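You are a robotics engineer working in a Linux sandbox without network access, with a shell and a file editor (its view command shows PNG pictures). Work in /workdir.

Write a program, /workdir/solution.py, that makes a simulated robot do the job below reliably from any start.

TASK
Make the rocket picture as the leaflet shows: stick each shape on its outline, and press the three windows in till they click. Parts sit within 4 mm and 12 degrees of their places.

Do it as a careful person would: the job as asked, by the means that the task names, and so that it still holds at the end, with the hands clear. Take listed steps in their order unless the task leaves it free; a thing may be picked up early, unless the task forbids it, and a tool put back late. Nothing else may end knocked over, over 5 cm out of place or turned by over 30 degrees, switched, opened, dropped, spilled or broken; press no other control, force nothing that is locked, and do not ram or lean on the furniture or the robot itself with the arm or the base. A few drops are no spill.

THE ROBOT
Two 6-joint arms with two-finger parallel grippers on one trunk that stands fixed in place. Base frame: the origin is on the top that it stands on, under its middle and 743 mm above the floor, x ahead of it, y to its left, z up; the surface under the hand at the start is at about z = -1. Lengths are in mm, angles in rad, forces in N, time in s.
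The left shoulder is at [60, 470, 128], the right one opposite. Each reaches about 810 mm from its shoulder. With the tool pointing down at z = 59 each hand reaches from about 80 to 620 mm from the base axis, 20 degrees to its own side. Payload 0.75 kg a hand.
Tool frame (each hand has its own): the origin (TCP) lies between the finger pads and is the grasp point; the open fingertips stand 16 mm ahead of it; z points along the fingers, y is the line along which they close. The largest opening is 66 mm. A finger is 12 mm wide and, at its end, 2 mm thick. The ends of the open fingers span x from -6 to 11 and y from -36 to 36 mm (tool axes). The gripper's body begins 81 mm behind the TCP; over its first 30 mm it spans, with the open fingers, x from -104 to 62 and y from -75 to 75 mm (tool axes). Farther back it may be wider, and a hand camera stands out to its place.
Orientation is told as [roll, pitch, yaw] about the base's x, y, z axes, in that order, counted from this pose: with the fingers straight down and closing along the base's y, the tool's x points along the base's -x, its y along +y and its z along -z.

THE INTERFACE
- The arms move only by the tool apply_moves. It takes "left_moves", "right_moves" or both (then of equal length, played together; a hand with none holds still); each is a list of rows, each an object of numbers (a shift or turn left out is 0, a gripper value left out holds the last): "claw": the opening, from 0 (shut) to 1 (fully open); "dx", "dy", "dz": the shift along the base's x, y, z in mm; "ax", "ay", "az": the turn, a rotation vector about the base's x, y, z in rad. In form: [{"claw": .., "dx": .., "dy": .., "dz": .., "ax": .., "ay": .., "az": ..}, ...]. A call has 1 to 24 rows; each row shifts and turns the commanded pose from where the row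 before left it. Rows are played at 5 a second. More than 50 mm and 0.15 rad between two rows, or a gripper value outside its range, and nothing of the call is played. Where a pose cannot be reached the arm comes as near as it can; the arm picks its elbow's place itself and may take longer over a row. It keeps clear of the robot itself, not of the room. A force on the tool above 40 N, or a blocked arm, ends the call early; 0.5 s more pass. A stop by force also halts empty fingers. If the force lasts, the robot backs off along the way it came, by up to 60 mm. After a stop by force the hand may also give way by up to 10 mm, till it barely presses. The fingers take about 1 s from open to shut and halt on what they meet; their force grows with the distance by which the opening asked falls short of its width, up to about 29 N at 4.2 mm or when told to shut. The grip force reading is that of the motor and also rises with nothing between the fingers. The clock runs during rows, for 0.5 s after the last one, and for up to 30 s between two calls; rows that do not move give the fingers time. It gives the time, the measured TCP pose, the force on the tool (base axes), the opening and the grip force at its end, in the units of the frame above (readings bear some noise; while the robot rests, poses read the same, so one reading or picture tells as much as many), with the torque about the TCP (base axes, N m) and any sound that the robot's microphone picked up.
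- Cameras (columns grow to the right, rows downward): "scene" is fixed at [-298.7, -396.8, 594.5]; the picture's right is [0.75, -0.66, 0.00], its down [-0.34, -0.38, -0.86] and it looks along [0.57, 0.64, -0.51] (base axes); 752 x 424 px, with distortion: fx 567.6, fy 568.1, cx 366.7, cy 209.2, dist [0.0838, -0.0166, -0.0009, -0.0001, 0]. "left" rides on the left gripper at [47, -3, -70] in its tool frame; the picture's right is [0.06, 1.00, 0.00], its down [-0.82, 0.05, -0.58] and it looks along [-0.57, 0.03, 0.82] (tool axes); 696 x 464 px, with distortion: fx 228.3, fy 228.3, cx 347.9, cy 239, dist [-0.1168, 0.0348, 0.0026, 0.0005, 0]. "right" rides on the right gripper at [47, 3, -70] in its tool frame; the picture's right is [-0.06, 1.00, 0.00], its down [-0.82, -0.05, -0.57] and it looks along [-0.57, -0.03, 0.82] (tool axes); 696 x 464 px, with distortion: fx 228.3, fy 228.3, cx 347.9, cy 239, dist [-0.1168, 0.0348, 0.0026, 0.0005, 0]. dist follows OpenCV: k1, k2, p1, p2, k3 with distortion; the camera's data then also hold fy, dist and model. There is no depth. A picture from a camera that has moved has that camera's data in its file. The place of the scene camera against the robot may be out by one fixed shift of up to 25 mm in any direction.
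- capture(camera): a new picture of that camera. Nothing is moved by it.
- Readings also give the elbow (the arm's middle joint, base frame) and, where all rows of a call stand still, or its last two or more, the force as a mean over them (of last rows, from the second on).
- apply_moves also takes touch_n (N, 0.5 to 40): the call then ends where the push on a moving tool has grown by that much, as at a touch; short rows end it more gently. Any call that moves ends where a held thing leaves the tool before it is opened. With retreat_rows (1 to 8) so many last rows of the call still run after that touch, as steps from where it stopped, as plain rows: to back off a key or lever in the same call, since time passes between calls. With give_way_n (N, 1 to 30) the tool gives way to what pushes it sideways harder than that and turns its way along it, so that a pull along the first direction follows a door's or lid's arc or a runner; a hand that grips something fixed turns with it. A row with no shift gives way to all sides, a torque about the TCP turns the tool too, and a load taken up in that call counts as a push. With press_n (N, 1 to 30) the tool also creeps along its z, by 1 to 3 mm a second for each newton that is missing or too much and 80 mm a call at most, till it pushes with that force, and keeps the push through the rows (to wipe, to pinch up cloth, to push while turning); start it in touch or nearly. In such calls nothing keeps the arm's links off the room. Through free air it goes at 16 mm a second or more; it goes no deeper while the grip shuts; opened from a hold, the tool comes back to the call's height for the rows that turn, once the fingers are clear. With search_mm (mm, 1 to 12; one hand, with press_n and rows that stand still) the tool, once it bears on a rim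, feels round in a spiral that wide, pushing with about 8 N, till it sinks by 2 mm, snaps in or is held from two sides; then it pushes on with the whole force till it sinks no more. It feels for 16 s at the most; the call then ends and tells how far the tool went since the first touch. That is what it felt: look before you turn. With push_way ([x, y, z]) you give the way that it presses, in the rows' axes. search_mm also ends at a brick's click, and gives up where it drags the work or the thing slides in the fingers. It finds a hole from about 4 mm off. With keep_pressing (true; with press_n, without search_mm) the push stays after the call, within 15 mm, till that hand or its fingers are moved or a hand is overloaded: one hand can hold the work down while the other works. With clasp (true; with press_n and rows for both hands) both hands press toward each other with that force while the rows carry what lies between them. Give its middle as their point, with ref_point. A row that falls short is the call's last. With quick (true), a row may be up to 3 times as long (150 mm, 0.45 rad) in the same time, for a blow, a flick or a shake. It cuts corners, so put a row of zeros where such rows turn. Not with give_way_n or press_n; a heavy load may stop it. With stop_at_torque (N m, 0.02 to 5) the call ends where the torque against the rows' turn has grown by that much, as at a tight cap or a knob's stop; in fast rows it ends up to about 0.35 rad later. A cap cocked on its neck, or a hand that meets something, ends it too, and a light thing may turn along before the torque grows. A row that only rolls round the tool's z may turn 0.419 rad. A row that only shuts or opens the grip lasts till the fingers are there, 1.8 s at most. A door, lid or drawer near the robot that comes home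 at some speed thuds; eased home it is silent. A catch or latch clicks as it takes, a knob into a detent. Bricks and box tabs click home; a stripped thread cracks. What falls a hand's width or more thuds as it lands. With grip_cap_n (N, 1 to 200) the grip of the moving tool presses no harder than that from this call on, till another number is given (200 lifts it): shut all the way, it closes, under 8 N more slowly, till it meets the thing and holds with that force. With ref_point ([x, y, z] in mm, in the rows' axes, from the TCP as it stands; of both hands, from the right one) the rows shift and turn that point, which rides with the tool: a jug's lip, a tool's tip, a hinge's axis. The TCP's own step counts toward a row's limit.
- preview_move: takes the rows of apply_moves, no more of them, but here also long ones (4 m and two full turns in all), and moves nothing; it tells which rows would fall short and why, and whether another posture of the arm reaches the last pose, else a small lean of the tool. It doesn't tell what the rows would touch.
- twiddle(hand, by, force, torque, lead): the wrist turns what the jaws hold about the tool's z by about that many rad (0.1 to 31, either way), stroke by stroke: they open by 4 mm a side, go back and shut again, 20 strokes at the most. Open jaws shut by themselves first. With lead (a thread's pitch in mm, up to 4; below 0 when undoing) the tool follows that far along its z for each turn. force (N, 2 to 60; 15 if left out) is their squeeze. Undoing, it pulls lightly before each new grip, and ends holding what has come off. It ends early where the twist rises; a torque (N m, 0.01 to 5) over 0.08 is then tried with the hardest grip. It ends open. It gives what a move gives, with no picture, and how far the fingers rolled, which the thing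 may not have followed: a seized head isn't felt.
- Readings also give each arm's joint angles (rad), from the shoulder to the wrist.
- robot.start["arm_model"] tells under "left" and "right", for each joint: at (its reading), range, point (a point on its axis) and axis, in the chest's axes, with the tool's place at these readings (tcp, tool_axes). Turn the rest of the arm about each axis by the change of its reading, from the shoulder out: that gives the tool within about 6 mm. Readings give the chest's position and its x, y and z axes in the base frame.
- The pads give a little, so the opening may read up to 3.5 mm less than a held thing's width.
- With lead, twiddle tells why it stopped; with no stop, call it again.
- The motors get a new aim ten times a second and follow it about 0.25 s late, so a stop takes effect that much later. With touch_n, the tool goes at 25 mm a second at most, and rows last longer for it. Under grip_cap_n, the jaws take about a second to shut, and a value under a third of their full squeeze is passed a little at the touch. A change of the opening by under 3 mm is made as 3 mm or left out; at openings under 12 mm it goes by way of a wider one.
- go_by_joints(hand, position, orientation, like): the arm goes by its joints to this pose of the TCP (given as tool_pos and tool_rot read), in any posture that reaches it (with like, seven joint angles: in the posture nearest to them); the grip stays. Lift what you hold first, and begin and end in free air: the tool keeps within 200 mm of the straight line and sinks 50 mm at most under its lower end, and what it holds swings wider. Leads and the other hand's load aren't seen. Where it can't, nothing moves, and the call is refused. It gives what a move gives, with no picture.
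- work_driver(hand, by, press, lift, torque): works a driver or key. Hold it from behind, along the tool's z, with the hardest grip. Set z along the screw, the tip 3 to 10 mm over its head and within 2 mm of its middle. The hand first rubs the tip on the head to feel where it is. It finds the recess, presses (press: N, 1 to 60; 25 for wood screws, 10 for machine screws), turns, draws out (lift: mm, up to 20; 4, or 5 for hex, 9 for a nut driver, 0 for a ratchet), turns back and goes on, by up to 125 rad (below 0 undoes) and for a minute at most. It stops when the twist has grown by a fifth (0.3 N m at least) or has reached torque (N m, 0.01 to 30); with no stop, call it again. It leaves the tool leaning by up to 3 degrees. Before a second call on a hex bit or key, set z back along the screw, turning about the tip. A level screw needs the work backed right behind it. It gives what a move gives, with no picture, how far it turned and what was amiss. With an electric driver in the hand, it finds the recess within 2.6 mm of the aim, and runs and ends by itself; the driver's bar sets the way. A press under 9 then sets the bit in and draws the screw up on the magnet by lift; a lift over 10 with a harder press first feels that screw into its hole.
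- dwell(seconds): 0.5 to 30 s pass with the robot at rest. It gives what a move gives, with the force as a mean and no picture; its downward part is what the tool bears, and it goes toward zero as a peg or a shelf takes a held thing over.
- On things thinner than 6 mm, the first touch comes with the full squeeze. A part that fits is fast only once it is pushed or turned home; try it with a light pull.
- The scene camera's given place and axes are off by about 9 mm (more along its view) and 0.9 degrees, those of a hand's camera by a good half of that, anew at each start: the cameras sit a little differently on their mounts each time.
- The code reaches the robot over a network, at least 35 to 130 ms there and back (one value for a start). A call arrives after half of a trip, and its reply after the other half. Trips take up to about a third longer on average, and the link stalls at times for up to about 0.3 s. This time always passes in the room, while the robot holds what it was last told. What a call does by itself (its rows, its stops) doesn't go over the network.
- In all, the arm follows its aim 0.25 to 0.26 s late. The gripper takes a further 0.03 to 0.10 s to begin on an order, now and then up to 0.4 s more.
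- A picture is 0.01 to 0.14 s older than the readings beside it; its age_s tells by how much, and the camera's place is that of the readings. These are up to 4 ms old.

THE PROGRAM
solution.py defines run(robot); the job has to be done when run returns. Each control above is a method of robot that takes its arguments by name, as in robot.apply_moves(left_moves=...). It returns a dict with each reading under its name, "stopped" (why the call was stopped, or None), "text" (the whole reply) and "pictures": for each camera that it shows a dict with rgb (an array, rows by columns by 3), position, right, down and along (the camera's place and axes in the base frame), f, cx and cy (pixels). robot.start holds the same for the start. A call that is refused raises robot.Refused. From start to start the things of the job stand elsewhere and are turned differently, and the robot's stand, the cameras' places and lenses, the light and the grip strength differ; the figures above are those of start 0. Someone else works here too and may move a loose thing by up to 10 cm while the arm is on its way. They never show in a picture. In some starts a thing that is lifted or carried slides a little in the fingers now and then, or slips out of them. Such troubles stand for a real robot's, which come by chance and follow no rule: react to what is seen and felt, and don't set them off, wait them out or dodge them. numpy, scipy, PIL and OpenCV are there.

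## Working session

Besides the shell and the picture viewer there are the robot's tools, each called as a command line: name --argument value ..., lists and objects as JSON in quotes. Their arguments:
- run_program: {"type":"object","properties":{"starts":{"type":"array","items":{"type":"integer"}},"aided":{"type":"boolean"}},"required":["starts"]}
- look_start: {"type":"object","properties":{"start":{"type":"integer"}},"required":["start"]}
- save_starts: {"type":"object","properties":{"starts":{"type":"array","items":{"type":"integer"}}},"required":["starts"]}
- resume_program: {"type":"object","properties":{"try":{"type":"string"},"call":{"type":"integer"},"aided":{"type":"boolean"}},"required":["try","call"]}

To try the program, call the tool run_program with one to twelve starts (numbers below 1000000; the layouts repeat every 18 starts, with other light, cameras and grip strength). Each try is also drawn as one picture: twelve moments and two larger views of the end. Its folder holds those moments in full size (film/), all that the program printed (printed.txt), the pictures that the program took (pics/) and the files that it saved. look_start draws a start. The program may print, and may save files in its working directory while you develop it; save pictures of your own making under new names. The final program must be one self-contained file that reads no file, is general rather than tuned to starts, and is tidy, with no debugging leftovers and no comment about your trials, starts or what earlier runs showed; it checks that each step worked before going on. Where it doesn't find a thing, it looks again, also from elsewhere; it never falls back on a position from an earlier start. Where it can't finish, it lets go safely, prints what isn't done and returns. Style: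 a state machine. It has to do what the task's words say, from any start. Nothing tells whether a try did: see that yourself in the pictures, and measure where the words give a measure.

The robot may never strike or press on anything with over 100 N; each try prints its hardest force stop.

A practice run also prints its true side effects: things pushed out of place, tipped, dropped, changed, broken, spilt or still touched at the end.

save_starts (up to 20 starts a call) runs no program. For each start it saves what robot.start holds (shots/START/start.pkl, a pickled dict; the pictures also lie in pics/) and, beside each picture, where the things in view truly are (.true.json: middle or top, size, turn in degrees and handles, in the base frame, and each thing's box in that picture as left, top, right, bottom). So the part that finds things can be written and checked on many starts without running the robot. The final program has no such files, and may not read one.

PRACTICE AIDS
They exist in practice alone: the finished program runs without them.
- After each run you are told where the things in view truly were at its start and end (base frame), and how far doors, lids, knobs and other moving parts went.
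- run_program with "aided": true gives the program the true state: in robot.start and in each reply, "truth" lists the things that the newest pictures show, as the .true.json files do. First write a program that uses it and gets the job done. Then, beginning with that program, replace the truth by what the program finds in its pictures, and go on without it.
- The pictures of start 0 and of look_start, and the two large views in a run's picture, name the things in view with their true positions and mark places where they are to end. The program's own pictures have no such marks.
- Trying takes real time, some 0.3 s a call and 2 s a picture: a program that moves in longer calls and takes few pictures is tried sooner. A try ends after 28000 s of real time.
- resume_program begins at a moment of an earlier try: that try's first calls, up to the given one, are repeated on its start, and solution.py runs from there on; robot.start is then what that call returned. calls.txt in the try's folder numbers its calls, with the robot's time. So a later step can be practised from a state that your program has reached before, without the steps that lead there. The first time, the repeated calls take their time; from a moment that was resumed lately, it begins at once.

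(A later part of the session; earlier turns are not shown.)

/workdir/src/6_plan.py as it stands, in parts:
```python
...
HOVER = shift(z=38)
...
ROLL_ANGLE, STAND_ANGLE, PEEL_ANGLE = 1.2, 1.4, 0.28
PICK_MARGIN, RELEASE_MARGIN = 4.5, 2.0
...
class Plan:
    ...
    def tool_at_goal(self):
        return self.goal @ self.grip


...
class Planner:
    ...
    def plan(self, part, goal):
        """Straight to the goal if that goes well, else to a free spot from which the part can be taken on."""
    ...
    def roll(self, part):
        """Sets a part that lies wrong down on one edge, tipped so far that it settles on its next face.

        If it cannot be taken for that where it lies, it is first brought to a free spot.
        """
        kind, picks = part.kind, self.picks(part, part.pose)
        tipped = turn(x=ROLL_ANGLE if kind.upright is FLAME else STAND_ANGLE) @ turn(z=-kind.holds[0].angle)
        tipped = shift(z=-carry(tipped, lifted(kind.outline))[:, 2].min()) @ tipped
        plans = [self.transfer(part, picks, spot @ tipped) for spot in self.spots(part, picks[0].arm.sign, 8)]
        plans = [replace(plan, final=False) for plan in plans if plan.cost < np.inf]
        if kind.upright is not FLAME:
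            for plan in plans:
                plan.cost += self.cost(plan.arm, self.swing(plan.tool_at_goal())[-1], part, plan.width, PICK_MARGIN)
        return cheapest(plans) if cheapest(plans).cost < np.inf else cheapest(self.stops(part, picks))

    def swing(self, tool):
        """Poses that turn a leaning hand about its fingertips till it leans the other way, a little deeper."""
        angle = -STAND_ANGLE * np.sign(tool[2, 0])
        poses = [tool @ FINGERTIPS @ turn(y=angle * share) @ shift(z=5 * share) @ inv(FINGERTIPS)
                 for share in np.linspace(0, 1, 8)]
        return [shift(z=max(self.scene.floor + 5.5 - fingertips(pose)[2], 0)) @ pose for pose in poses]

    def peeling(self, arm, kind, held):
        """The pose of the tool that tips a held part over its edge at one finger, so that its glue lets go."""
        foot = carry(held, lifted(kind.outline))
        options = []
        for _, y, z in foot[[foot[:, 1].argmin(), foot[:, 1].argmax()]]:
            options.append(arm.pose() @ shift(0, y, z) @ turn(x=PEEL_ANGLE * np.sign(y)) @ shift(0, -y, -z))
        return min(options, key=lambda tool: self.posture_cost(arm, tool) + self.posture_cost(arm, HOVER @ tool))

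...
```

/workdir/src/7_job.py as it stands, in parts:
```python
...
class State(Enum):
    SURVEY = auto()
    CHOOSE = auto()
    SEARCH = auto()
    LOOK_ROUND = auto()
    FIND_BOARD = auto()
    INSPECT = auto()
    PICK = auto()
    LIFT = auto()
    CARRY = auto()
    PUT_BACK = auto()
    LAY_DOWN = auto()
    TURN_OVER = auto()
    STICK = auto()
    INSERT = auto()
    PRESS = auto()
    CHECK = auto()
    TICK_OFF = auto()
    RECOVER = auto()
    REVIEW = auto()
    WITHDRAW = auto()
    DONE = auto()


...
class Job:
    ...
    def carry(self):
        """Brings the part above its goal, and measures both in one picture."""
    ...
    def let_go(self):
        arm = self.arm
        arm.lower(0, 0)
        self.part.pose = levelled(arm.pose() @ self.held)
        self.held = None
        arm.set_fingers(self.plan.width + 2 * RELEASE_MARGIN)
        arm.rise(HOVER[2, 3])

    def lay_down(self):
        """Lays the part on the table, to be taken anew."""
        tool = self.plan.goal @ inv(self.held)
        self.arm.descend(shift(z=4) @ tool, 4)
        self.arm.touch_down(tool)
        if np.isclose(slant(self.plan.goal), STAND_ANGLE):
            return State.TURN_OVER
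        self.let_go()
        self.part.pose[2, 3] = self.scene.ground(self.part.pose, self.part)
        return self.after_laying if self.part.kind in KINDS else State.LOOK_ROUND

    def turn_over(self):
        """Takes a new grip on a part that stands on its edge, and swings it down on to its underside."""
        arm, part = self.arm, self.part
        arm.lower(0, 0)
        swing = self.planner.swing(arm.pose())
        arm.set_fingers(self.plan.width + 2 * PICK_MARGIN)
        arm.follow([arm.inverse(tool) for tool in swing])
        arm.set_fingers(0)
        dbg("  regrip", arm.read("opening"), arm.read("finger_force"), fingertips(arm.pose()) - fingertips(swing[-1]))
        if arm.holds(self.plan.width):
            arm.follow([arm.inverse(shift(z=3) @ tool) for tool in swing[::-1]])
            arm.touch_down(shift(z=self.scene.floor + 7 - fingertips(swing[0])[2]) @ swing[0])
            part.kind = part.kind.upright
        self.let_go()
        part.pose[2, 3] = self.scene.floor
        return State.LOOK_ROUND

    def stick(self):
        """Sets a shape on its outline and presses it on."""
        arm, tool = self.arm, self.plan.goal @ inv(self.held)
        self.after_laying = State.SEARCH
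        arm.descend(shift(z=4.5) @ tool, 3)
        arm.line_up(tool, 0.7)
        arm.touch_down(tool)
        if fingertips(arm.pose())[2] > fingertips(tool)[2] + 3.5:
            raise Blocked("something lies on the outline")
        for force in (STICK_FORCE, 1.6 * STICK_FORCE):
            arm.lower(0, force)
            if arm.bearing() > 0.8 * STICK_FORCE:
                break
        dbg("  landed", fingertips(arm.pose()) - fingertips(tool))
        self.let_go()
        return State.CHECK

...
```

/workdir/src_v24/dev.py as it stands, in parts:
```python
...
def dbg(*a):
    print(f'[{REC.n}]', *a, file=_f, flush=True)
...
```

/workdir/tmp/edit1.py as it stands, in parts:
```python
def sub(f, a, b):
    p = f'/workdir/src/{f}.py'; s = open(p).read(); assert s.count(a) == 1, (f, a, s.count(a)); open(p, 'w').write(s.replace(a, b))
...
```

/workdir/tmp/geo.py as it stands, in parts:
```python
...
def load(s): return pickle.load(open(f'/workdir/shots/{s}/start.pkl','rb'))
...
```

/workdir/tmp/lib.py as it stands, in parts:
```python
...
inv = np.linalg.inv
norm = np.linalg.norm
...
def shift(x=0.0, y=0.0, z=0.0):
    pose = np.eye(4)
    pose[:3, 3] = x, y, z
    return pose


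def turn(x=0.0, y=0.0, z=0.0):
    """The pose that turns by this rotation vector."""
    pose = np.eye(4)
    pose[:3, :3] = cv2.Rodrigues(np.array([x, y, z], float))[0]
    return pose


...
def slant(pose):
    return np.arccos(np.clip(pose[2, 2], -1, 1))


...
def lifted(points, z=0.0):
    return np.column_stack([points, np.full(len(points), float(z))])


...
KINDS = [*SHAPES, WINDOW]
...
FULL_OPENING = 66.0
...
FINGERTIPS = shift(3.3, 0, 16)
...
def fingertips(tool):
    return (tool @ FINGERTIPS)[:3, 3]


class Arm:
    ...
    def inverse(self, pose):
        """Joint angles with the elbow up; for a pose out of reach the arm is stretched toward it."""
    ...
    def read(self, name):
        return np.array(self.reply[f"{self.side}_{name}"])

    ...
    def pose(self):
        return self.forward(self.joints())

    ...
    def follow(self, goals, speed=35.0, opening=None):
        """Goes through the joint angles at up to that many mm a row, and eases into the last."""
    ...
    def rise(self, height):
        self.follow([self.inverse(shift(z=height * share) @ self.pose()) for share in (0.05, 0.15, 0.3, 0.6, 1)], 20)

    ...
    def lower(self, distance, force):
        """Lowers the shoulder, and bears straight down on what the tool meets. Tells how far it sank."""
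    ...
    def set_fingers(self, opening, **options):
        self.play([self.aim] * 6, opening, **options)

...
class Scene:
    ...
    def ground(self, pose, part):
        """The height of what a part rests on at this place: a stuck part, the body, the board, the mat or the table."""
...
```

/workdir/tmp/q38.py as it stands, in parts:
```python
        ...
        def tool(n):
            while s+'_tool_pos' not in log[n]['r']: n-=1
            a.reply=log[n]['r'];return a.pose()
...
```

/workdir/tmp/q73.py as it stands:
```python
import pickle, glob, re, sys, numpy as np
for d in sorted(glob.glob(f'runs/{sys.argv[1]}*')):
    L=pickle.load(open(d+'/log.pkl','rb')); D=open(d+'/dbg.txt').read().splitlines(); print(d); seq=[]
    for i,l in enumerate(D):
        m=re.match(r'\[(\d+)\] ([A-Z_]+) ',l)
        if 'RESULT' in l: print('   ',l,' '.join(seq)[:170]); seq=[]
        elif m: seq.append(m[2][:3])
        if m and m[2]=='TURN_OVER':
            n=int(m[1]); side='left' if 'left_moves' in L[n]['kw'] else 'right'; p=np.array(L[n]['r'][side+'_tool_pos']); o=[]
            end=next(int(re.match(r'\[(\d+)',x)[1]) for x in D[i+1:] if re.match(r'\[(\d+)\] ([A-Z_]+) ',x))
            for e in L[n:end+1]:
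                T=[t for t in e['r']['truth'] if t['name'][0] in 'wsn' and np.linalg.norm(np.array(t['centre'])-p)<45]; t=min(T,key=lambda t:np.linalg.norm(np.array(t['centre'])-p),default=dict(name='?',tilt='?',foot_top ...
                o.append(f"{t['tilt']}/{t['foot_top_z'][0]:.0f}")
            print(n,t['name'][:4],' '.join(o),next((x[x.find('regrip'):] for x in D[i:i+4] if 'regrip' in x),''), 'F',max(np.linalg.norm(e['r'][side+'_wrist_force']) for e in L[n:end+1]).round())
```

```bash
cd /workdir && cp -r src src_v25 && cat > tmp/edit2.py <<'EOF'
from edit1 import sub
s=open('/workdir/src/6_plan.py').read()
a=s.index('    def swing(self, tool):'); b=s.index('    def peeling(')
sub('6_plan', s[a:b], '''    def toppling(self, tool):
        """Poses that swing a leaning hand to behind the part that it has stood up, and a last one that tips it over."""
        way, angle = np.r_[-tool[:2, 2] / norm(tool[:2, 2]), 0.2], -STAND_ANGLE * np.sign(tool[2, 0])
        behind = [0, 0, self.scene.floor + 17 - fingertips(tool)[2]] - 20 * way
        poses = [shift(*behind * share) @ tool @ FINGERTIPS @ turn(y=angle * share) @ inv(FINGERTIPS)
                 for share in np.linspace(0, 1, 8)]
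        return poses + [shift(*38 * way) @ poses[-1]]

''')
sub('6_plan', '''        tipped = shift(z=-carry(tipped, lifted(kind.outline))[:, 2].min()) @ tipped
''', '''        height = -carry(tipped, lifted(kind.outline))[:, 2].min()
        tipped = shift(0, 1.7 * height, height) @ tipped
''')
sub('6_plan', 'self.swing(plan.tool_at_goal())[-1], part, plan.width, PICK_MARGIN)', 'self.toppling(plan.tool_at_goal())[-2], part, FULL_OPENING, 0)')
s=open('/workdir/src/7_job.py').read()
a=s.index('        if np.isclose(slant(self.plan.goal), STAND_ANGLE):'); b=s.index('    def stick(')
sub('7_job', s[a:b], '''        if np.isclose(slant(self.plan.goal), STAND_ANGLE):
            return State.TIP_OVER
        self.let_go()
        self.part.pose[2, 3] = self.scene.ground(self.part.pose, self.part)
        return self.after_laying if self.part.kind in KINDS else State.LOOK_ROUND

    def tip_over(self):
        """Lets go of a part that stands on its edge, and nudges it from behind so that it falls on its underside."""
        arm, part = self.arm, self.part
        arm.lower(0, 0)
        *swing, nudge = self.planner.toppling(arm.pose())
        part.kind, part.pose = part.kind.upright, shift(*fingertips(nudge)[:2], self.scene.floor)
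        self.held = None
        arm.set_fingers(self.plan.width + 2 * PICK_MARGIN)
        arm.follow([arm.inverse(tool) for tool in swing], opening=FULL_OPENING)
        arm.set_fingers(0)
        arm.follow([arm.inverse(nudge)], 4)
        dbg("  regrip", fingertips(arm.pose()) - fingertips(nudge))
        arm.rise(HOVER[2, 3])
        return State.LOOK_ROUND

''')
sub('7_job', 'TURN_OVER = auto()', 'TIP_OVER = auto()')
EOF
cd tmp && python edit2.py && cd .. && sed -i "s/=='TURN_OVER'/=='TIP_OVER'/" tmp/q73.py && ./build.sh tmp/e40.py
```

```text
(no output)
```

run_program --starts '[1022,1023,1024]' --aided true

```text
start 1022: the program ran to its end; ended at 1449 s after 563 calls; force stops 0; side effects: none; picture: runs/053_start1022/film.png
truly, at the start (base frame, mm): picture board middle [326.0, 66.0, -1.0], turned -94.0 degrees; rocket body middle [338.0, 256.0, 2.0], turned -81.0 degrees; nose cone middle [215.0, -231.0, 2.0], turned 59.0 degrees; flame shape middle [47.0, 241.0, 0.0], turned -25.0 degrees; flame shape middle [435.0, 211.0, 2.0], turned 13.0 degrees; flame shape middle [119.0, -64.0, 0.0], turned -62.0 degrees; star shape middle [305.0, -149.0, 2.0], turned -16.0 degrees; star shape middle [227.0, 270.0, 2.0], turned -43.0 degrees; star shape middle [188.0, -159.0, 2.0], turned -15.0 degrees; star shape middle [109.0, 58.0, 0.0], turned 106.0 degrees; window disc middle [279.0, -274.0, 2.0], turned -97.0 degrees; window disc middle [221.0, -56.0, 3.0], turned -61.0 degrees; window disc middle [296.0, -97.0, 3.0], turned -23.0 degrees; leaflet middle [576.0, 25.0, 128.0], turned -92.0 degrees; letter tile middle [281.0, -332.0, 22.0], turned -93.0 degrees; letter tile middle [197.0, -327.0, 22.0], turned -93.0 degrees
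truly, at the end (base frame, mm): picture board middle [326.0, 66.0, -1.0], turned -94.0 degrees; rocket body middle [338.0, 256.0, 2.0], turned -81.0 degrees; nose cone middle [262.0, -169.0, 2.0], turned -180.0 degrees; flame shape middle [47.0, 241.0, 0.0], turned -25.0 degrees; flame shape middle [435.0, 211.0, 2.0], turned 13.0 degrees; flame shape middle [119.0, -64.0, 0.0], turned -62.0 degrees; flame shape middle [76.0, 148.0, 0.0], turned -52.0 degrees; star shape middle [176.0, -61.0, 2.0], turned -81.0 degrees; star shape middle [139.0, 137.0, 0.0], turned -98.0 degrees; star shape middle [240.0, -63.0, 2.0], turned 82.0 degrees; star shape middle [138.0, 59.0, 0.0], turned 82.0 degrees; window disc middle [190.0, -102.0, 9.0], turned -83.0 degrees; window disc middle [168.0, -100.0, 3.0], turned -80.0 degrees; window disc middle [214.0, -101.0, 8.0], turned -114.0 degrees; letter tile middle [362.0, -429.0, 22.0], turned -93.0 degrees; letter tile middle [275.0, -455.0, 22.0], turned -93.0 degrees
Stopped in CARRY: stopped in row 10 (left hand): the held thing left the tool; the commanded pose is now the measured one
Stopped in CARRY: stopped in row 4 (right hand): the held thing left the tool; the commanded pose is now the measured one
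wi0:1t/180 wi1:1t/0 wi0:1t/0 wi1:1t/145 wi0:4t/145 wi1:4t/145 go0:1t/180 go1:1t/0 bl0:2t/180 bl1:1t/0 gr0:1t/180 gr1:1t/0 pi0:1t/None pi1:4t/0 no0:1t/180 no1:1t/0
JUDGE 0/13 r190.6/13!! n266.9/34!! f237.9/96!! f212.6/134!! f155.1/5!! f174.6/69!! s136.4/13!! s205.7/4!! s82.5/32!! s168.8/32!! w200.5/10!! w211.3/4!! w188.0/9!!

start 1023: the program ran to its end; ended at 1392 s after 583 calls; force stops 0; side effects: none; picture: runs/053_start1023/film.png
truly, at the start (base frame, mm): picture board middle [319.0, 42.0, -3.0], turned -76.0 degrees; rocket body middle [333.0, 231.0, 0.0], turned -51.0 degrees; nose cone middle [398.0, -119.0, 0.0], turned -163.0 degrees; flame shape middle [162.0, 277.0, 0.0], turned 57.0 degrees; flame shape middle [225.0, 455.0, -2.0], turned -23.0 degrees; flame shape middle [115.0, -82.0, -2.0], turned 126.0 degrees; flame shape middle [98.0, 35.0, -2.0], turned 94.0 degrees; star shape middle [315.0, -105.0, 0.0], turned 8.0 degrees; star shape middle [233.0, 322.0, 0.0], turned -133.0 degrees; star shape middle [166.0, -133.0, -2.0], turned -51.0 degrees; star shape middle [87.0, 238.0, -2.0], turned -20.0 degrees; window disc middle [265.0, -228.0, 1.0], turned -156.0 degrees; window disc middle [253.0, -145.0, 1.0], turned -77.0 degrees; window disc middle [319.0, -218.0, 1.0], turned -1.0 degrees; letter tile middle [380.0, -319.0, 20.0], turned -80.0 degrees; letter tile middle [296.0, -334.0, 20.0], turned -80.0 degrees
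truly, at the end (base frame, mm): picture board middle [319.0, 42.0, -3.0], turned -76.0 degrees; rocket body middle [333.0, 231.0, 0.0], turned -51.0 degrees; nose cone middle [317.0, -112.0, 0.0], turned -30.0 degrees; flame shape middle [162.0, 277.0, 0.0], turned 57.0 degrees; flame shape middle [225.0, 455.0, -2.0], turned -23.0 degrees; flame shape middle [115.0, -82.0, -2.0], turned 126.0 degrees; flame shape middle [98.0, 35.0, -2.0], turned 94.0 degrees; star shape middle [254.0, -120.0, 0.0], turned 161.0 degrees; star shape middle [228.0, 174.0, 0.0], turned 66.0 degrees; star shape middle [161.0, -35.0, -2.0], turned -81.0 degrees; star shape middle [194.0, 223.0, 0.0], turned 17.0 degrees; window disc middle [218.0, -145.0, 1.0], turned -136.0 degrees; window disc middle [144.0, -84.0, 0.0], turned -124.0 degrees; window disc middle [134.0, 105.0, 0.0], turned -73.0 degrees; letter tile middle [318.0, -456.0, 20.0], turned -80.0 degrees; letter tile middle [307.0, -395.0, 20.0], turned -80.0 degrees
Stopped in LIFT: stopped in row 6 (right hand): the held thing left the tool; the commanded pose is now the measured one
Stopped in CARRY: stopped in row 13 (left hand): the held thing left the tool; the commanded pose is now the measured one
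Stopped in LIFT: stopped in row 7 (left hand): the held thing left the tool; the commanded pose is now the measured one
Stopped in CARRY: stopped in row 4 (left hand): the held thing left the tool; the commanded pose is now the measured one
Stopped in CARRY: stopped in row 5 (left hand): the held thing left the tool; the commanded pose is now the measured one
wi0:1t/180 wi1:1t/0 wi0:1t/180 wi1:1t/0 wi0:1t/None wi1:1t/0 go0:2t/180 go1:1t/0 bl0:2t/None bl1:1t/0 gr0:1t/180 gr1:1t/0 pi0:3t/180 pi1:2t/0 no0:4t/None no1:1t/0
JUDGE 0/13 r187.2/25!! n202.0/46!! f226.1/160!! f393.8/80!! f149.0/175!! f134.1/163!! s104.2/21!! s103.5/2!! s153.5/5!! s161.1/21!! w193.6/4!! w188.1/3!! w171.0/3!!

start 1024: the program ran to its end; ended at 1199 s after 474 calls; force stops 0; side effects: none; picture: runs/053_start1024/film.png
truly, at the start (base frame, mm): picture board middle [288.0, 66.0, 0.0], turned -77.0 degrees; rocket body middle [-15.0, 268.0, 1.0], turned -12.0 degrees; nose cone middle [373.0, -106.0, 3.0], turned -154.0 degrees; flame shape middle [186.0, 277.0, 3.0], turned -145.0 degrees; flame shape middle [294.0, 280.0, 3.0], turned 51.0 degrees; flame shape middle [37.0, 129.0, 1.0], turned 56.0 degrees; flame shape middle [92.0, -97.0, 1.0], turned -116.0 degrees; star shape middle [342.0, -192.0, 3.0], turned -130.0 degrees; star shape middle [190.0, 184.0, 3.0], turned -39.0 degrees; star shape middle [236.0, -137.0, 3.0], turned -178.0 degrees; star shape middle [124.0, 283.0, 3.0], turned -161.0 degrees; window disc middle [392.0, -277.0, 3.0], turned -58.0 degrees; window disc middle [477.0, -169.0, 4.0], turned 70.0 degrees; window disc middle [73.0, 10.0, 3.0], turned -6.0 degrees; leaflet middle [561.0, 132.0, 129.0], turned -77.0 degrees; letter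 tile middle [368.0, -329.0, 23.0], turned -77.0 degrees
truly, at the end (base frame, mm): picture board middle [288.0, 66.0, 0.0], turned -77.0 degrees; rocket body middle [-15.0, 268.0, 1.0], turned -12.0 degrees; nose cone middle [336.0, -151.0, 3.0], turned -180.0 degrees; flame shape middle [186.0, 277.0, 3.0], turned -145.0 degrees; flame shape middle [294.0, 280.0, 3.0], turned 51.0 degrees; flame shape middle [37.0, 129.0, 1.0], turned 56.0 degrees; flame shape middle [92.0, -97.0, 1.0], turned -116.0 degrees; star shape middle [152.0, -111.0, 1.0], turned -12.0 degrees; star shape middle [166.0, 180.0, 3.0], turned 17.0 degrees; star shape middle [250.0, -140.0, 3.0], turned 162.0 degrees; star shape middle [339.0, -63.0, 3.0], turned -132.0 degrees; window disc middle [208.0, -76.0, 4.0], turned -170.0 degrees; window disc middle [276.0, -69.0, 4.0], turned -6.0 degrees; window disc middle [106.0, 101.0, 3.0], turned -53.0 degrees; letter tile middle [299.0, -408.0, 23.0], turned -77.0 degrees; letter tile middle [313.0, -468.0, 23.0], turned -77.0 degrees
wi0:1t/180 wi1:1t/0 wi0:1t/None wi1:1t/0 wi0:1t/180 wi1:1t/0 go0:3t/180 go1:1t/0 bl0:1t/180 bl1:1t/0 gr0:1t/180 gr1:1t/0 pi0:1t/177 pi1:1t/0 no0:1t/None no1:2t/0
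JUDGE 0/13 r369.7/65!! n231.2/17!! f190.6/41!! f215.4/155!! f167.3/160!! f163.4/66!! s166.2/7!! s124.5/22!! s134.0/23!! s78.9/17!! w144.5/4!! w129.4/4!! w158.4/3!!
```

```bash
cd /workdir && cp final_a.py solution.py && timeout 200 python tmp/q73.py 053 | grep -v ":1t/[01N][a-z80]* [SURCHO ]*INS PIC LIF CAR LAY TIP LOO CHO$" | sed 's/regrip.*F/F/; s#/-\?[0-9]* # #g' | cut -c1-150
```

```text
runs/053_start1022
47 wind 80 80 90 90 90 180 180 F 7.0
71 wind 99 95 90 90 90 0 90 F 6.0
96 wind 97 97 90 90 90 0 90 F 6.0
119 wind 83 85 90 90 90 145 145 F 6.0
    [128] RESULT wi1:1t INS PIC LIF CAR LAY TIP LOO CHO
    [192] RESULT wi0:4t INS FIN LOO SEA CHO INS FIN LOO SEA CHO INS FIN LOO SEA CHO INS FIN LOO SEA CHO
    [254] RESULT wi1:4t INS FIN LOO SEA CHO INS FIN LOO SEA CHO INS FIN LOO SEA CHO INS FIN LOO SEA CHO
269 star 80 80 90 90 90 180 180 F 6.0
293 star 102 102 90 90 90 0 0 F 6.0
337 star 79 80 90 90 90 180 180 F 7.0
    [346] RESULT bl0:2t INS PIC LIF CAR REC FIN LOO CHO INS PIC LIF CAR LAY TIP LOO CHO
361 star 101 100 90 90 90 0 0 F 7.0
387 star 80 80 90 90 90 180 180 F 5.0
411 star 99 99 90 90 90 0 0 F 7.0
437 ? 81 82 ? ? ? ? ? F 6.0
500 star 100 100 90 90 90 0 0 F 3.0
    [510] RESULT pi1:4t INS PIC LIF CAR REC FIN LOO CHO INS PIC CHO INS CHO INS PIC LIF CAR LAY TIP LOO CHO
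527 nose 80 80 90 90 90 180 180 F 8.0
552 nose 99 99 90 90 90 0 0 F 7.0
runs/053_start1023
47 wind 80 84 90 90 90 180 180 F 8.0
73 wind 92 91 90 90 90 0 0 F 5.0
97 wind 88 92 98 98 98 180 180 F 7.0
125 wind 95 94 90 90 90 0 0 F 5.0
151 ? 81 83 90 90 90 ? ? F 7.0
176 wind 100 100 90 90 90 0 0 F 9.0
221 star 79 80 90 90 90 180 180 F 10.0
    [230] RESULT go0:2t INS PIC LIF REC FIN LOO CHO INS PIC LIF CAR LAY TIP LOO CHO
245 star 100 100 90 90 90 0 0 F 8.0
291 ? 82 82 90 90 90 ? ? F 9.0
    [300] RESULT bl0:2t/None INS PIC LIF CAR REC FIN LOO CHO INS PIC LIF CAR LAY TIP LOO CHO
315 star 100 100 90 90 90 0 0 F 4.0
343 star 79 79 81 180 180 180 180 F 6.0
366 star 101 99 90 90 90 0 0 F 8.0
423 star 80 80 90 90 90 180 180 F 8.0
    [432] RESULT pi0:3t INS PIC LIF REC FIN LOO CHO INS PIC LIF CAR REC FIN LOO CHO INS PIC LIF CAR LAY TIP LOO CHO
465 star 100 100 90 90 90 0 0 F 7.0
    [474] RESULT pi1:2t INS PIC LIF CAR REC FIN LOO CHO INS PIC LIF CAR LAY TIP LOO CHO
548 ? 78 78 90 90 90 ? ? F 8.0
    [557] RESULT no0:4t/None INS PIC LIF CAR LAY LOO CHO INS PIC LIF CAR LAY LOO CHO INS PIC LIF CAR LAY LOO CHO INS PIC LIF CAR LAY TIP LOO CHO
572 nose 100 100 90 90 90 0 0 F 8.0
runs/053_start1024
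47 wind 80 80 90 90 90 180 180 F 9.0
73 wind 99 98 90 90 90 0 0 F 7.0
100 ? 80 80 90 90 90 ? ? F 5.0
125 wind 90 90 90 90 90 0 0 F 8.0
150 wind 83 87 90 90 90 180 180 F 8.0
175 wind 100 100 90 90 90 0 0 F 6.0
215 star 80 80 90 90 90 180 180 F 5.0
    [225] RESULT go0:3t INS PIC CHO INS CHO INS PIC LIF CAR LAY TIP LOO CHO
242 star 101 101 90 90 90 0 0 F 9.0
268 star 80 80 90 90 90 180 180 F 9.0
292 ? 101 100 90 90 90 ? ? F 5.0
318 star 80 80 90 90 90 180 180 F 7.0
343 star 100 100 90 90 90 0 0 F 8.0
371 star 80 80 90 90 90 177 177 F 4.0
    [381] RESULT pi0:1t INS PIC LIF CAR LAY TIP LOO CHO
398 star 100 99 90 90 90 0 0 F 7.0
424 ? 79 80 90 90 90 ? ? F 8.0
463 nose 100 100 90 90 90 0 0 F 9.0
    [472] RESULT no1:2t INS FIN LOO CHO INS PIC LIF CAR LAY TIP LOO CHO
```

```bash
cd /workdir && cat > tmp/q74.py <<'EOF'
import pickle, glob, re, sys, numpy as np
L=pickle.load(open('runs/053_start1022/log.pkl','rb'))
for e in L[74:79]:
    print(e['n'],e['r']['right_tool_pos'],[(t['centre'],t['tilt']) for t in e['r']['truth'] if t['name'][0]=='w' and abs(t['centre'][1]+100)<30])
for d in sorted(glob.glob('runs/05[23]*')):
    D=open(d+'/dbg.txt').read().splitlines(); o=[]
    for i,l in enumerate(D):
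        if '  grip' in l and 'star' in ''.join([x for x in D[:i] if 'seen' in x][-1:]+[x for x in D[i:] if 'RESULT' in x][:1]).replace('RESULT go','star').replace('RESULT gr','star').replace('RESULT bl','star').replace('RESULT pi','star'):
            v=l.split()[2:]
            if 20<float(v[0])<24 or float(v[0])>45: continue
            nx=[m[2][:3] for m in (re.match(r'\[(\d+)\] ([A-Z_]+) ',x) for x in D[i:i+14]) if m][:3]
            o.append(f"{v[0]}/{v[2]}{'!' if 'REC' in nx else '?' if nx[0]=='CHO' else ''}")
    print(d[5:],*o)
EOF
timeout 200 python tmp/q74.py
```

```text
74 [304.4, -102.4, 10.9] [([271.0, -95.0, 9.0], 90), ([296.0, -97.0, 3.0], 0)]
75 [305.2, -101.5, 10.2] [([271.0, -95.0, 9.0], 90), ([296.0, -100.0, 3.0], 0)]
76 [267.9, -101.7, 18.1] [([241.0, -93.0, 8.0], 90), ([259.0, -99.0, 11.0], 0)]
77 [269.2, -100.1, 56.5] [([241.0, -93.0, 8.0], 90), ([260.0, -99.0, 50.0], 1)]
78 [274.9, -69.8, 136.3] [([241.0, -93.0, 8.0], 90), ([260.0, -99.0, 3.0], 0)]
052_start1020 34.9/0.4 34.9/0.4 34.6/0.6 34.9/0.6 34.9/0.6 34.9/0.6 34.9/0.6 34.9/0.6
052_start1021 34.4/0.6 0.0/0.6? 34.9/0.6 34.9/0.6 0.0/0.6? 34.9/0.6 34.9/0.6 34.9/0.4 34.9/0.6 34.9/0.6 34.9/0.6
053_start1022 34.8/0.4 34.8/0.4 34.8/0.6! 34.3/0.6 34.8/0.6 34.8/0.4 34.8/0.4 34.8/0.6 34.8/0.4! 0.0/0.4? 34.8/0.6
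053_start1023 34.8/0.4! 34.8/0.4 34.8/0.4 34.8/0.4! 34.8/0.4 34.8/0.4 32.4/0.6 34.8/0.6 34.8/0.4! 34.8/0.4! 34.8/0.4 34.8/0.4! 34.8/0.4
053_start1024 34.9/0.6 31.7/0.6 34.9/0.4 34.9/0.4 34.9/0.4 34.9/0.4 34.9/0.6 34.9/0.4
```

```bash
cd /workdir && ls && ls src src_v25 && wc -l src/* && cat build.sh
```

```text
__pycache__
build.sh
cmp.sh
dg.sh
final.py
final_a.py
pics
runs
shots
solution.py
src
src_v19
src_v20
src_v21
src_v22
src_v23
src_v24
src_v25
start0
tmp
src:
1_geometry.py
2_kit.py
3_vision.py
4_arm.py
5_scene.py
6_plan.py
7_job.py
dev.py
kin0.py

src_v25:
1_geometry.py
2_kit.py
3_vision.py
4_arm.py
5_scene.py
6_plan.py
7_job.py
dev.py
kin0.py
  121 src/1_geometry.py
   97 src/2_kit.py
  478 src/3_vision.py
  207 src/4_arm.py
  150 src/5_scene.py
  271 src/6_plan.py
  546 src/7_job.py
   53 src/dev.py
   69 src/kin0.py
 1992 total
#!/bin/bash
cd /workdir
if [ "$1" = final ]; then python final.py; else cat src/[1-9]*.py "$@" src/dev.py > solution.py; fi
cat src/[1-9]*.py > tmp/lib.py
python3 -m py_compile solution.py
```

```bash
cd /workdir && cat src/1_geometry.py src/2_kit.py src/4_arm.py
```

```text
"""Builds the rocket picture: flames, body, windows, nose and stars, in the leaflet's order.

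The hands' cameras first survey the table and calibrate both arms on the printed board. The state machine (Job, at
the end of this file) then takes each part through inspecting, picking, carrying, fitting and checking, goes back
to looking wherever a step has not worked, and last reviews the whole picture.

Lengths are in mm, angles in rad and forces in N. Poses are 4 x 4 matrices. The frame of a part has its
origin on the part's underside; the board's frame has its origin in the middle of the printed face.
"""
from contextlib import suppress
from copy import copy
from dataclasses import dataclass, replace
from enum import Enum, auto
from itertools import product

import cv2
import numpy as np
from scipy.optimize import least_squares
from scipy.spatial.transform import Rotation

inv = np.linalg.inv
norm = np.linalg.norm


# ---------------------------------------------------------------------------------------------- geometry

def shift(x=0.0, y=0.0, z=0.0):
    pose = np.eye(4)
    pose[:3, 3] = x, y, z
    return pose


def turn(x=0.0, y=0.0, z=0.0):
    """The pose that turns by this rotation vector."""
    pose = np.eye(4)
    pose[:3, :3] = cv2.Rodrigues(np.array([x, y, z], float))[0]
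    return pose


def pose_of(vector):
    return shift(*vector[:3]) @ turn(*vector[3:])


def vector_of(pose):
    return np.r_[pose[:3, 3], Rotation.from_matrix(pose[:3, :3]).as_rotvec()]


def step_between(start, end):
    """Shift and rotation vector, in base axes, that lead from one pose to another."""
    return np.r_[end[:3, 3] - start[:3, 3], Rotation.from_matrix(end[:3, :3] @ start[:3, :3].T).as_rotvec()]


def carry(pose, points):
    return points @ pose[:3, :3].T + pose[:3, 3]


def heading(pose):
    return np.arctan2(pose[1, 0] - pose[0, 1], pose[0, 0] + pose[1, 1])


def levelled(pose):
    return shift(*pose[:3, 3]) @ turn(z=heading(pose))


def slant(pose):
    return np.arccos(np.clip(pose[2, 2], -1, 1))


def wrapped(angle, period=2 * np.pi):
    return (angle + period / 2) % period - period / 2


def lifted(points, z=0.0):
    return np.column_stack([points, np.full(len(points), float(z))])


def apart(first, second):
    """Level distance between two poses."""
    return norm(first[:2, 3] - second[:2, 3])


def crossing(rays):
    """The point nearest to the rays, each given by two points, and by how much it misses them."""
    across = [np.eye(3) - np.outer(end - start, end - start) / norm(end - start) ** 2 for start, end in rays]
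    point = np.linalg.solve(sum(across), sum(matrix @ start for matrix, (start, _) in zip(across, rays)))
    return point, norm(across[0] @ (point - rays[0][0]))


def polygon_distance(polygon, points):
    """Distance of each point from the polygon, below zero inside it."""
    edge = np.roll(polygon, -1, 0) - polygon
    rel = points[:, None, :2] - polygon
    along = np.clip((rel * edge).sum(2) / (edge * edge).sum(1), 0, 1)
    distance = norm(rel - along[..., None] * edge, axis=2).min(1)
    spans = (rel[..., 1] < 0) != (rel[..., 1] < edge[:, 1])
    beside = (edge[:, 0] * rel[..., 1] - edge[:, 1] * rel[..., 0]) * edge[:, 1] > 0
    return np.where((spans & beside).sum(1) % 2, -distance, distance)


def along_polygon(polygon, spacing, margin=0.0):
    """Points along the polygon's sides, that far from its corners, and the sides' directions there."""
    points, directions = [], []
    for start, end in zip(polygon, np.roll(polygon, -1, 0)):
        length = norm(end - start)
        used = max(length - 2 * margin, 0)
        count = max(1, round(used / spacing))
        for k in range(count):
            points.append((start + end) / 2 + (end - start) / length * used * ((k + 0.5) / count - 0.5))
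            directions.append((end - start) / length)
    return np.array(points), np.array(directions)


def ring(radii, count, skew=0.0):
    angles = np.pi / 2 + skew + 2 * np.pi * np.arange(count) / count
    return np.resize(radii, count)[:, None] * np.column_stack([np.cos(angles), np.sin(angles)])


def rectangle(width, length):
    return np.array([[-1, -1], [1, -1], [1, 1], [-1, 1]]) * [width / 2, length / 2]


# ----------------------------------------------------------------------------------------------- the kit

@dataclass
class Hold:
    """Where the fingertips meet a part, and its width there.

    The angle lies between the part's x axis and the line of the grip; the hand leans toward the part's y.
    """
    point: tuple
    width: float
    angle: float = 0.0
    lean: float = 0.0


@dataclass(eq=False)
class Kind:
    """A sort of part: a prism, with its holds in order of preference."""
    name: str
    outline: np.ndarray
    symmetry: int
    hues: tuple = None
    holds: tuple = ()
    height: float = 10.0
    bevel: float = -0.08

    @property
    def upright(self):
        """The same part, lying the right way up."""
        return next(kind for kind in KINDS if kind.name == self.name)

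    @property
    def radius(self):
        return norm(self.outline, axis=1).max()

    @property
    def inner_radius(self):
        return -polygon_distance(self.outline, np.zeros((1, 2)))[0]

    @property
    def area(self):
        return cv2.contourArea(self.outline.astype(np.float32))

    @property
    def twins(self):
        """The turns that leave the part as it is."""
        return [turn(z=2 * np.pi * k / self.symmetry) for k in range(self.symmetry)]

    @property
    def tint(self):
        """Weights of red, green and blue that tell the part from what it lies on."""
        if self.hues is None:
            return np.array([1.3, -1.6, 1.3])
        return 0.8 * np.cos(np.radians(np.mean(self.hues) - np.array([0, 120, 240])))

    def looks_like(self, other):
        return bool(self.hues and other.hues) and self.hues[0] < other.hues[1] and other.hues[0] < self.hues[1]


RED_HUES = (-5, 28)
STAR_SKEW = 0.163


def star_kind(colour, hues):
    """A star is held across two points, with one finger flat on a side. Its frame is turned to that side."""
    return Kind(f"{colour} star", ring([19, 9.6], 10, STAR_SKEW), 5, hues, (Hold((2.5, -12.8, 3), 22),))


FLAME = Kind("flame", np.array([[-6.5, 26], [-6.5, -4.8], [0, -27.3], [6.5, -4.8], [6.5, 26]]), 1, RED_HUES,
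             (Hold((0, 2, 3), 13), Hold((0, 10, 4), 13)))
BODY = Kind("body", rectangle(54, 120), 2, (47, 75), tuple(Hold((0, y, 3), 54) for y in (0, 20, -20)))
WINDOW = Kind("window", ring([12], 24), 12, holds=(Hold((0, 0, 6), 24),), height=13, bevel=0.12)
NOSE = Kind("nose", ring([31], 3), 3, RED_HUES, (Hold((0, -13.3, 4.5), 53.7, lean=0.3),))
STARS = {star_kind("pink", (310, 357)): (70, -24), star_kind("green", (95, 170)): (-70, 12),
         star_kind("blue", (190, 221)): (68, 66), star_kind("gold", (33, 56)): (-68, 98)}
SHAPES = [FLAME, BODY, NOSE, *STARS]
KINDS = [*SHAPES, WINDOW]

# A part that has fallen may lie on its back, a flame also on its side. It is turned about the line of its first hold.
BY_THE_ENDS = Hold((0, 0, 3), 52, np.pi / 2)
ON_BACK = {FLAME: replace(FLAME, holds=(BY_THE_ENDS, FLAME.holds[0])),
           NOSE: replace(NOSE, holds=(Hold((0, -13.3, 3), 53.7),)), WINDOW: replace(WINDOW),
           **{star: replace(star, holds=(Hold((-1, 5.8, 3), 36, STAR_SKEW),)) for star in STARS}}
FLAME_ON_SIDE = replace(FLAME, outline=rectangle(10, 52), height=13, holds=(BY_THE_ENDS, Hold((0, 4, 3), 10)))

BOARD = rectangle(200, 270)
BOARD_THICKNESS = 4.0
MAT_THICKNESS = 1.6
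SLAB = Kind("board", BOARD, 2, height=BOARD_THICKNESS)
BODY_PLACE = shift(y=8)
OUTLINES = ([(FLAME, shift(x, -59) @ turn(z=np.radians(angle)) @ shift(y=-26))
             for x, angle in ((-9.5, -9), (9.5, 9), (-28.5, -27), (28.5, 27))]
            + [(BODY, BODY_PLACE), (NOSE, shift(y=85.5))]
            + [(kind, shift(*place) @ turn(z=-STAR_SKEW)) for kind, place in STARS.items()])
SOCKETS = (-38.0, 0.0, 38.0)
SOCKET_DEPTH = 3.0


# -------------------------------------------------------------------------------------------------- arms

DOWN = np.diag([-1.0, 1.0, -1.0, 1.0])
FULL_OPENING = 66.0
TOOL_IN_WRIST = np.array([[0.0, 0, 1], [0, 1, 0], [-1, 0, 0]])
ROW_KEYS = ("dx", "dy", "dz", "ax", "ay", "az")
ROWS_PER_CALL = 24
FINGERTIPS = shift(3.3, 0, 16)
JOINT_RANGES = np.array([[-3.05, -3.19, 0.0, -3.05, 0.2, -3.05], [3.05, -0.155, 2.91, 3.05, 2.199, 3.05]])
JOINT_STIFFNESS = np.array([240, 240, 270, 70, 70, 30]) * 1000.0
FINE_JOINTS = [1, 3, 4, 5]


class Blocked(Exception):
    """A move ended early or fell short."""


def fingertips(tool):
    return (tool @ FINGERTIPS)[:3, 3]


class Arm:
    """One arm: its kinematics, its calibration, and moves that allow for sag and friction."""

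    def __init__(self, robot, side):
        self.robot, self.side = robot, side
        self.sign = 1 if side == "left" else -1
        model = robot.start["arm_model"][side]
        points = np.array(model["point"])
        self.shoulder = points[1] + [0, 0, robot.start["chest position"][2]]
        self.upper, self.fore = norm(points[3] - points[1]), norm(points[5] - points[3])
        self.hand = norm(model["tcp"] - points[5])
        self.reply = robot.start
        self.aim = self.reading()
        self.drawn_mount = inv(self.reading()) @ camera_pose(robot.start["pictures"][side])
        self.mount = self.drawn_mount
        self.zero, self.load = np.zeros(6), np.zeros(6)
        self.sounds, self.picture = [], None
        self.gains = np.ones(3, np.float32)
        self.home = shift(330, 430 * self.sign, 170) @ DOWN

    def chain(self, joints):
        """The tool's pose, a point on each joint's axis, and the axes."""
        frame, point, points, axes = np.eye(3), self.shoulder, [], []
        for angle, axis, length in zip(joints, (2, 1, 1, 0, 1, 0), (0, self.upper, self.fore, 0, 0, self.hand)):
            points.append(point)
            axes.append(frame[:, axis])
            frame = frame @ cv2.Rodrigues(np.eye(3)[axis] * angle)[0]
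            point = point + length * frame[:, 0]
        pose = shift(*point)
        pose[:3, :3] = frame @ TOOL_IN_WRIST
        return pose, np.array(points), np.array(axes)

    def forward(self, joints):
        return self.chain(joints)[0]

    def jacobian(self, joints):
        """How the fingertips shift and turn with each joint."""
        pose, points, axes = self.chain(joints)
        return np.vstack([np.cross(axes, fingertips(pose) - points).T, axes.T])

    def inverse(self, pose):
        """Joint angles with the elbow up; for a pose out of reach the arm is stretched toward it."""
        wrist = pose[:3, 3] - self.hand * pose[:3, 2] - self.shoulder
        cosine = np.clip((wrist @ wrist - self.upper ** 2 - self.fore ** 2) / (2 * self.upper * self.fore), -1, 1)
        waist, elbow = np.arctan2(wrist[1], wrist[0]), np.arccos(cosine)
        shoulder = (-np.arctan2(wrist[2], norm(wrist[:2]))
                    - np.arctan2(self.fore * np.sin(elbow), self.upper + self.fore * cosine))
        rest = (turn(z=waist) @ turn(y=shoulder + elbow))[:3, :3].T @ pose[:3, :3] @ TOOL_IN_WRIST.T
        return np.array([waist, shoulder, elbow, np.arctan2(rest[1, 0], -rest[2, 0]),
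                         np.arccos(np.clip(rest[0, 0], -1, 1)), np.arctan2(rest[0, 1], rest[0, 2])])

    def read(self, name):
        return np.array(self.reply[f"{self.side}_{name}"])

    def reading(self):
        pose = shift(*self.read("tool_pos"))
        pose[:3, :3] = Rotation.from_euler("xyz", self.read("tool_rot")).as_matrix()
        return pose @ DOWN

    def joints(self):
        return self.inverse(self.reading()) + self.zero

    def pose(self):
        return self.forward(self.joints())

    def lag(self, joints, way):
        """How far the motors' aim has to lead joints that move this way (-1 to 1 each)."""
        reach = self.upper * np.cos(joints[1]) + self.fore * np.cos(joints[1] + joints[2]) - 200
        sag = np.array([0, -5.5 - 0.058 * reach, -8.5, 0, -1, 0])
        friction = np.array([5.3, 6.5 + 0.025 * reach, 5.5, 1.5, 2.5, 4])
        return (sag + friction * way) / 1000

    def aim_for(self, joints, way):
        return self.forward(joints - self.zero + self.lag(joints, way))

    def play(self, aims, opening=None, **options):
        """Commands these poses, one a row, or in more rows where the step is too long for one."""
        rows = []
        for start, end in zip([self.aim] + aims, aims):
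            step = step_between(start, end)
            count = int(max(norm(step[:3]) / 48, norm(step[3:]) / 0.145)) + 1
            rows += [dict(zip(ROW_KEYS, map(float, step / count))) for _ in range(count)]
        if opening is not None:
            rows[0]["claw"] = float(np.clip(opening / FULL_OPENING, 0, 1))
        for first in range(0, len(rows), ROWS_PER_CALL):
            self.reply = self.robot.apply_moves(**{f"{self.side}_moves": rows[first:first + ROWS_PER_CALL]}, **options)
            self.sounds.append(str(self.reply.get("heard", "")))
            if self.reply["stopped"] or "out of reach" in self.reply["text"]:
                self.aim = self.reading()
                raise Blocked(self.reply["stopped"] or "out of reach")
        self.aim = aims[-1]

    def follow(self, goals, speed=35.0, opening=None):
        """Goes through the joint angles at up to that many mm a row, and eases into the last."""
        aims, start = [], self.joints()
        for goal in goals:
            change = goal - start
            rates = [self.jacobian(start + change * share) @ change for share in (0, 0.5, 1)]
            count = int(max(max(norm(rate[:3]) / speed, norm(rate[3:]) / 0.12) for rate in rates)) + 1
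            shares = list(np.arange(1, count + 1) / count)
            if goal is goals[-1]:
                shares[-1:] = 1 - 0.4 / count, 1 - 0.12 / count, 1, 1
            aims += [self.aim_for(start + change * share, np.tanh(change / 0.003)) for share in shares]
            start = goal
        self.load = np.zeros(6)
        self.play(aims + [self.aim_for(start, 0)], opening)

    def descend(self, goal, tolerance):
        """Comes straight down to a pose, and again with a corrected aim while the fingertips are farther off."""
        aim = goal
        for attempt in range(5):
            self.follow([self.inverse(shift(z=11) @ aim), self.inverse(aim)], 5)
            error = fingertips(goal) - fingertips(self.pose())
            dbg("  descend", error)
            if norm(error) < tolerance + 0.5 * attempt:
                return
            if error[2] < -4 and self.read("wrist_force")[2] > 10:
                break
            aim = shift(*np.clip(0.5 * error, -1.5, 1.5)) @ aim
        raise Blocked("the hand is held up")

    def rise(self, height):
        self.follow([self.inverse(shift(z=height * share) @ self.pose()) for share in (0.05, 0.15, 0.3, 0.6, 1)], 20)

    def line_up(self, goal, tolerance):
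        """Sets the wrist so that lowering the shoulder alone brings the fingertips to the goal.

        The joints stick in small moves, so each correction is made from a little way back.
        """
        trim = np.zeros(6)
        for attempt in range(7):
            if fingertips(self.pose())[2] < fingertips(goal)[2] + 1.5:
                self.lower(-2.5, 0)
            joints, change = self.joints(), np.zeros(6)
            error = np.r_[fingertips(goal) - fingertips(self.pose()), step_between(self.pose(), goal)[5]]
            change[FINE_JOINTS] = np.linalg.solve(self.jacobian(joints)[np.ix_([0, 1, 2, 5], FINE_JOINTS)], error)
            change[1] = 0
            dbg("  line", (self.jacobian(joints) @ change)[:2])
            if norm((self.jacobian(joints) @ change)[:2]) < tolerance + 0.04 * attempt:
                return
            trim += 0.4 * change * (attempt > 0)
            way = np.tanh(change / 0.001)
            self.play([self.aim_for(joints + change + trim - 0.01 * way * back, way * lead)
                       for back, lead in ((1, -1), (1, -1), (0.6, 1), (0.3, 1), (0.1, 1), (0, 1), (0, 1), (0, 0))])

    def lower(self, distance, force):
        """Lowers the shoulder, and bears straight down on what the tool meets. Tells how far it sank."""
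        joints, height = self.joints(), fingertips(self.pose())[2]
        levers = -self.jacobian(joints)[2]
        start = self.inverse(self.aim)
        end = start - self.load
        end[1] = (joints - self.zero + self.lag(joints, np.sign(force or distance)))[1] + distance / levers[1]
        self.load = force * levers / JOINT_STIFFNESS
        self.play([self.forward(start + (end + self.load - start) * share) for share in (0.3, 0.5, 0.7, 0.85, 1, 1, 1)])
        dbg("  lower", round(distance, 1), force, self.read("mean force"), fingertips(self.pose()) - fingertips(self.forward(joints)))
        return height - fingertips(self.pose())[2]

    def touch_down(self, goal):
        """Lowers the tool until it rests lightly on something at about the goal's height."""
        self.lower(fingertips(self.pose())[2] - fingertips(goal)[2], 2)
        for _ in range(4):
            if self.lower(0, 4) < 0.8:
                break

    def bearing(self):
        """The force with which the tool presses down, after a move that ended at rest."""
        return self.read("mean force")[2]

    def set_fingers(self, opening, **options):
        self.play([self.aim] * 6, opening, **options)

    def holds(self, width):
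        return abs(self.read("opening") - width + 1) < 5 and self.read("finger_force") > 4

    def anchor(self):
        """Commands the pose that is read, so that the commanded pose is known. Needs free air."""
        pose = self.reading()
        try:
            self.reply = self.robot.go_by_joints(hand=self.side, position=self.read("tool_pos").tolist(),
                                                 orientation=self.read("tool_rot").tolist())
        except self.robot.Refused:
            dbg("  anchor refused")
            return
        self.aim = pose
```

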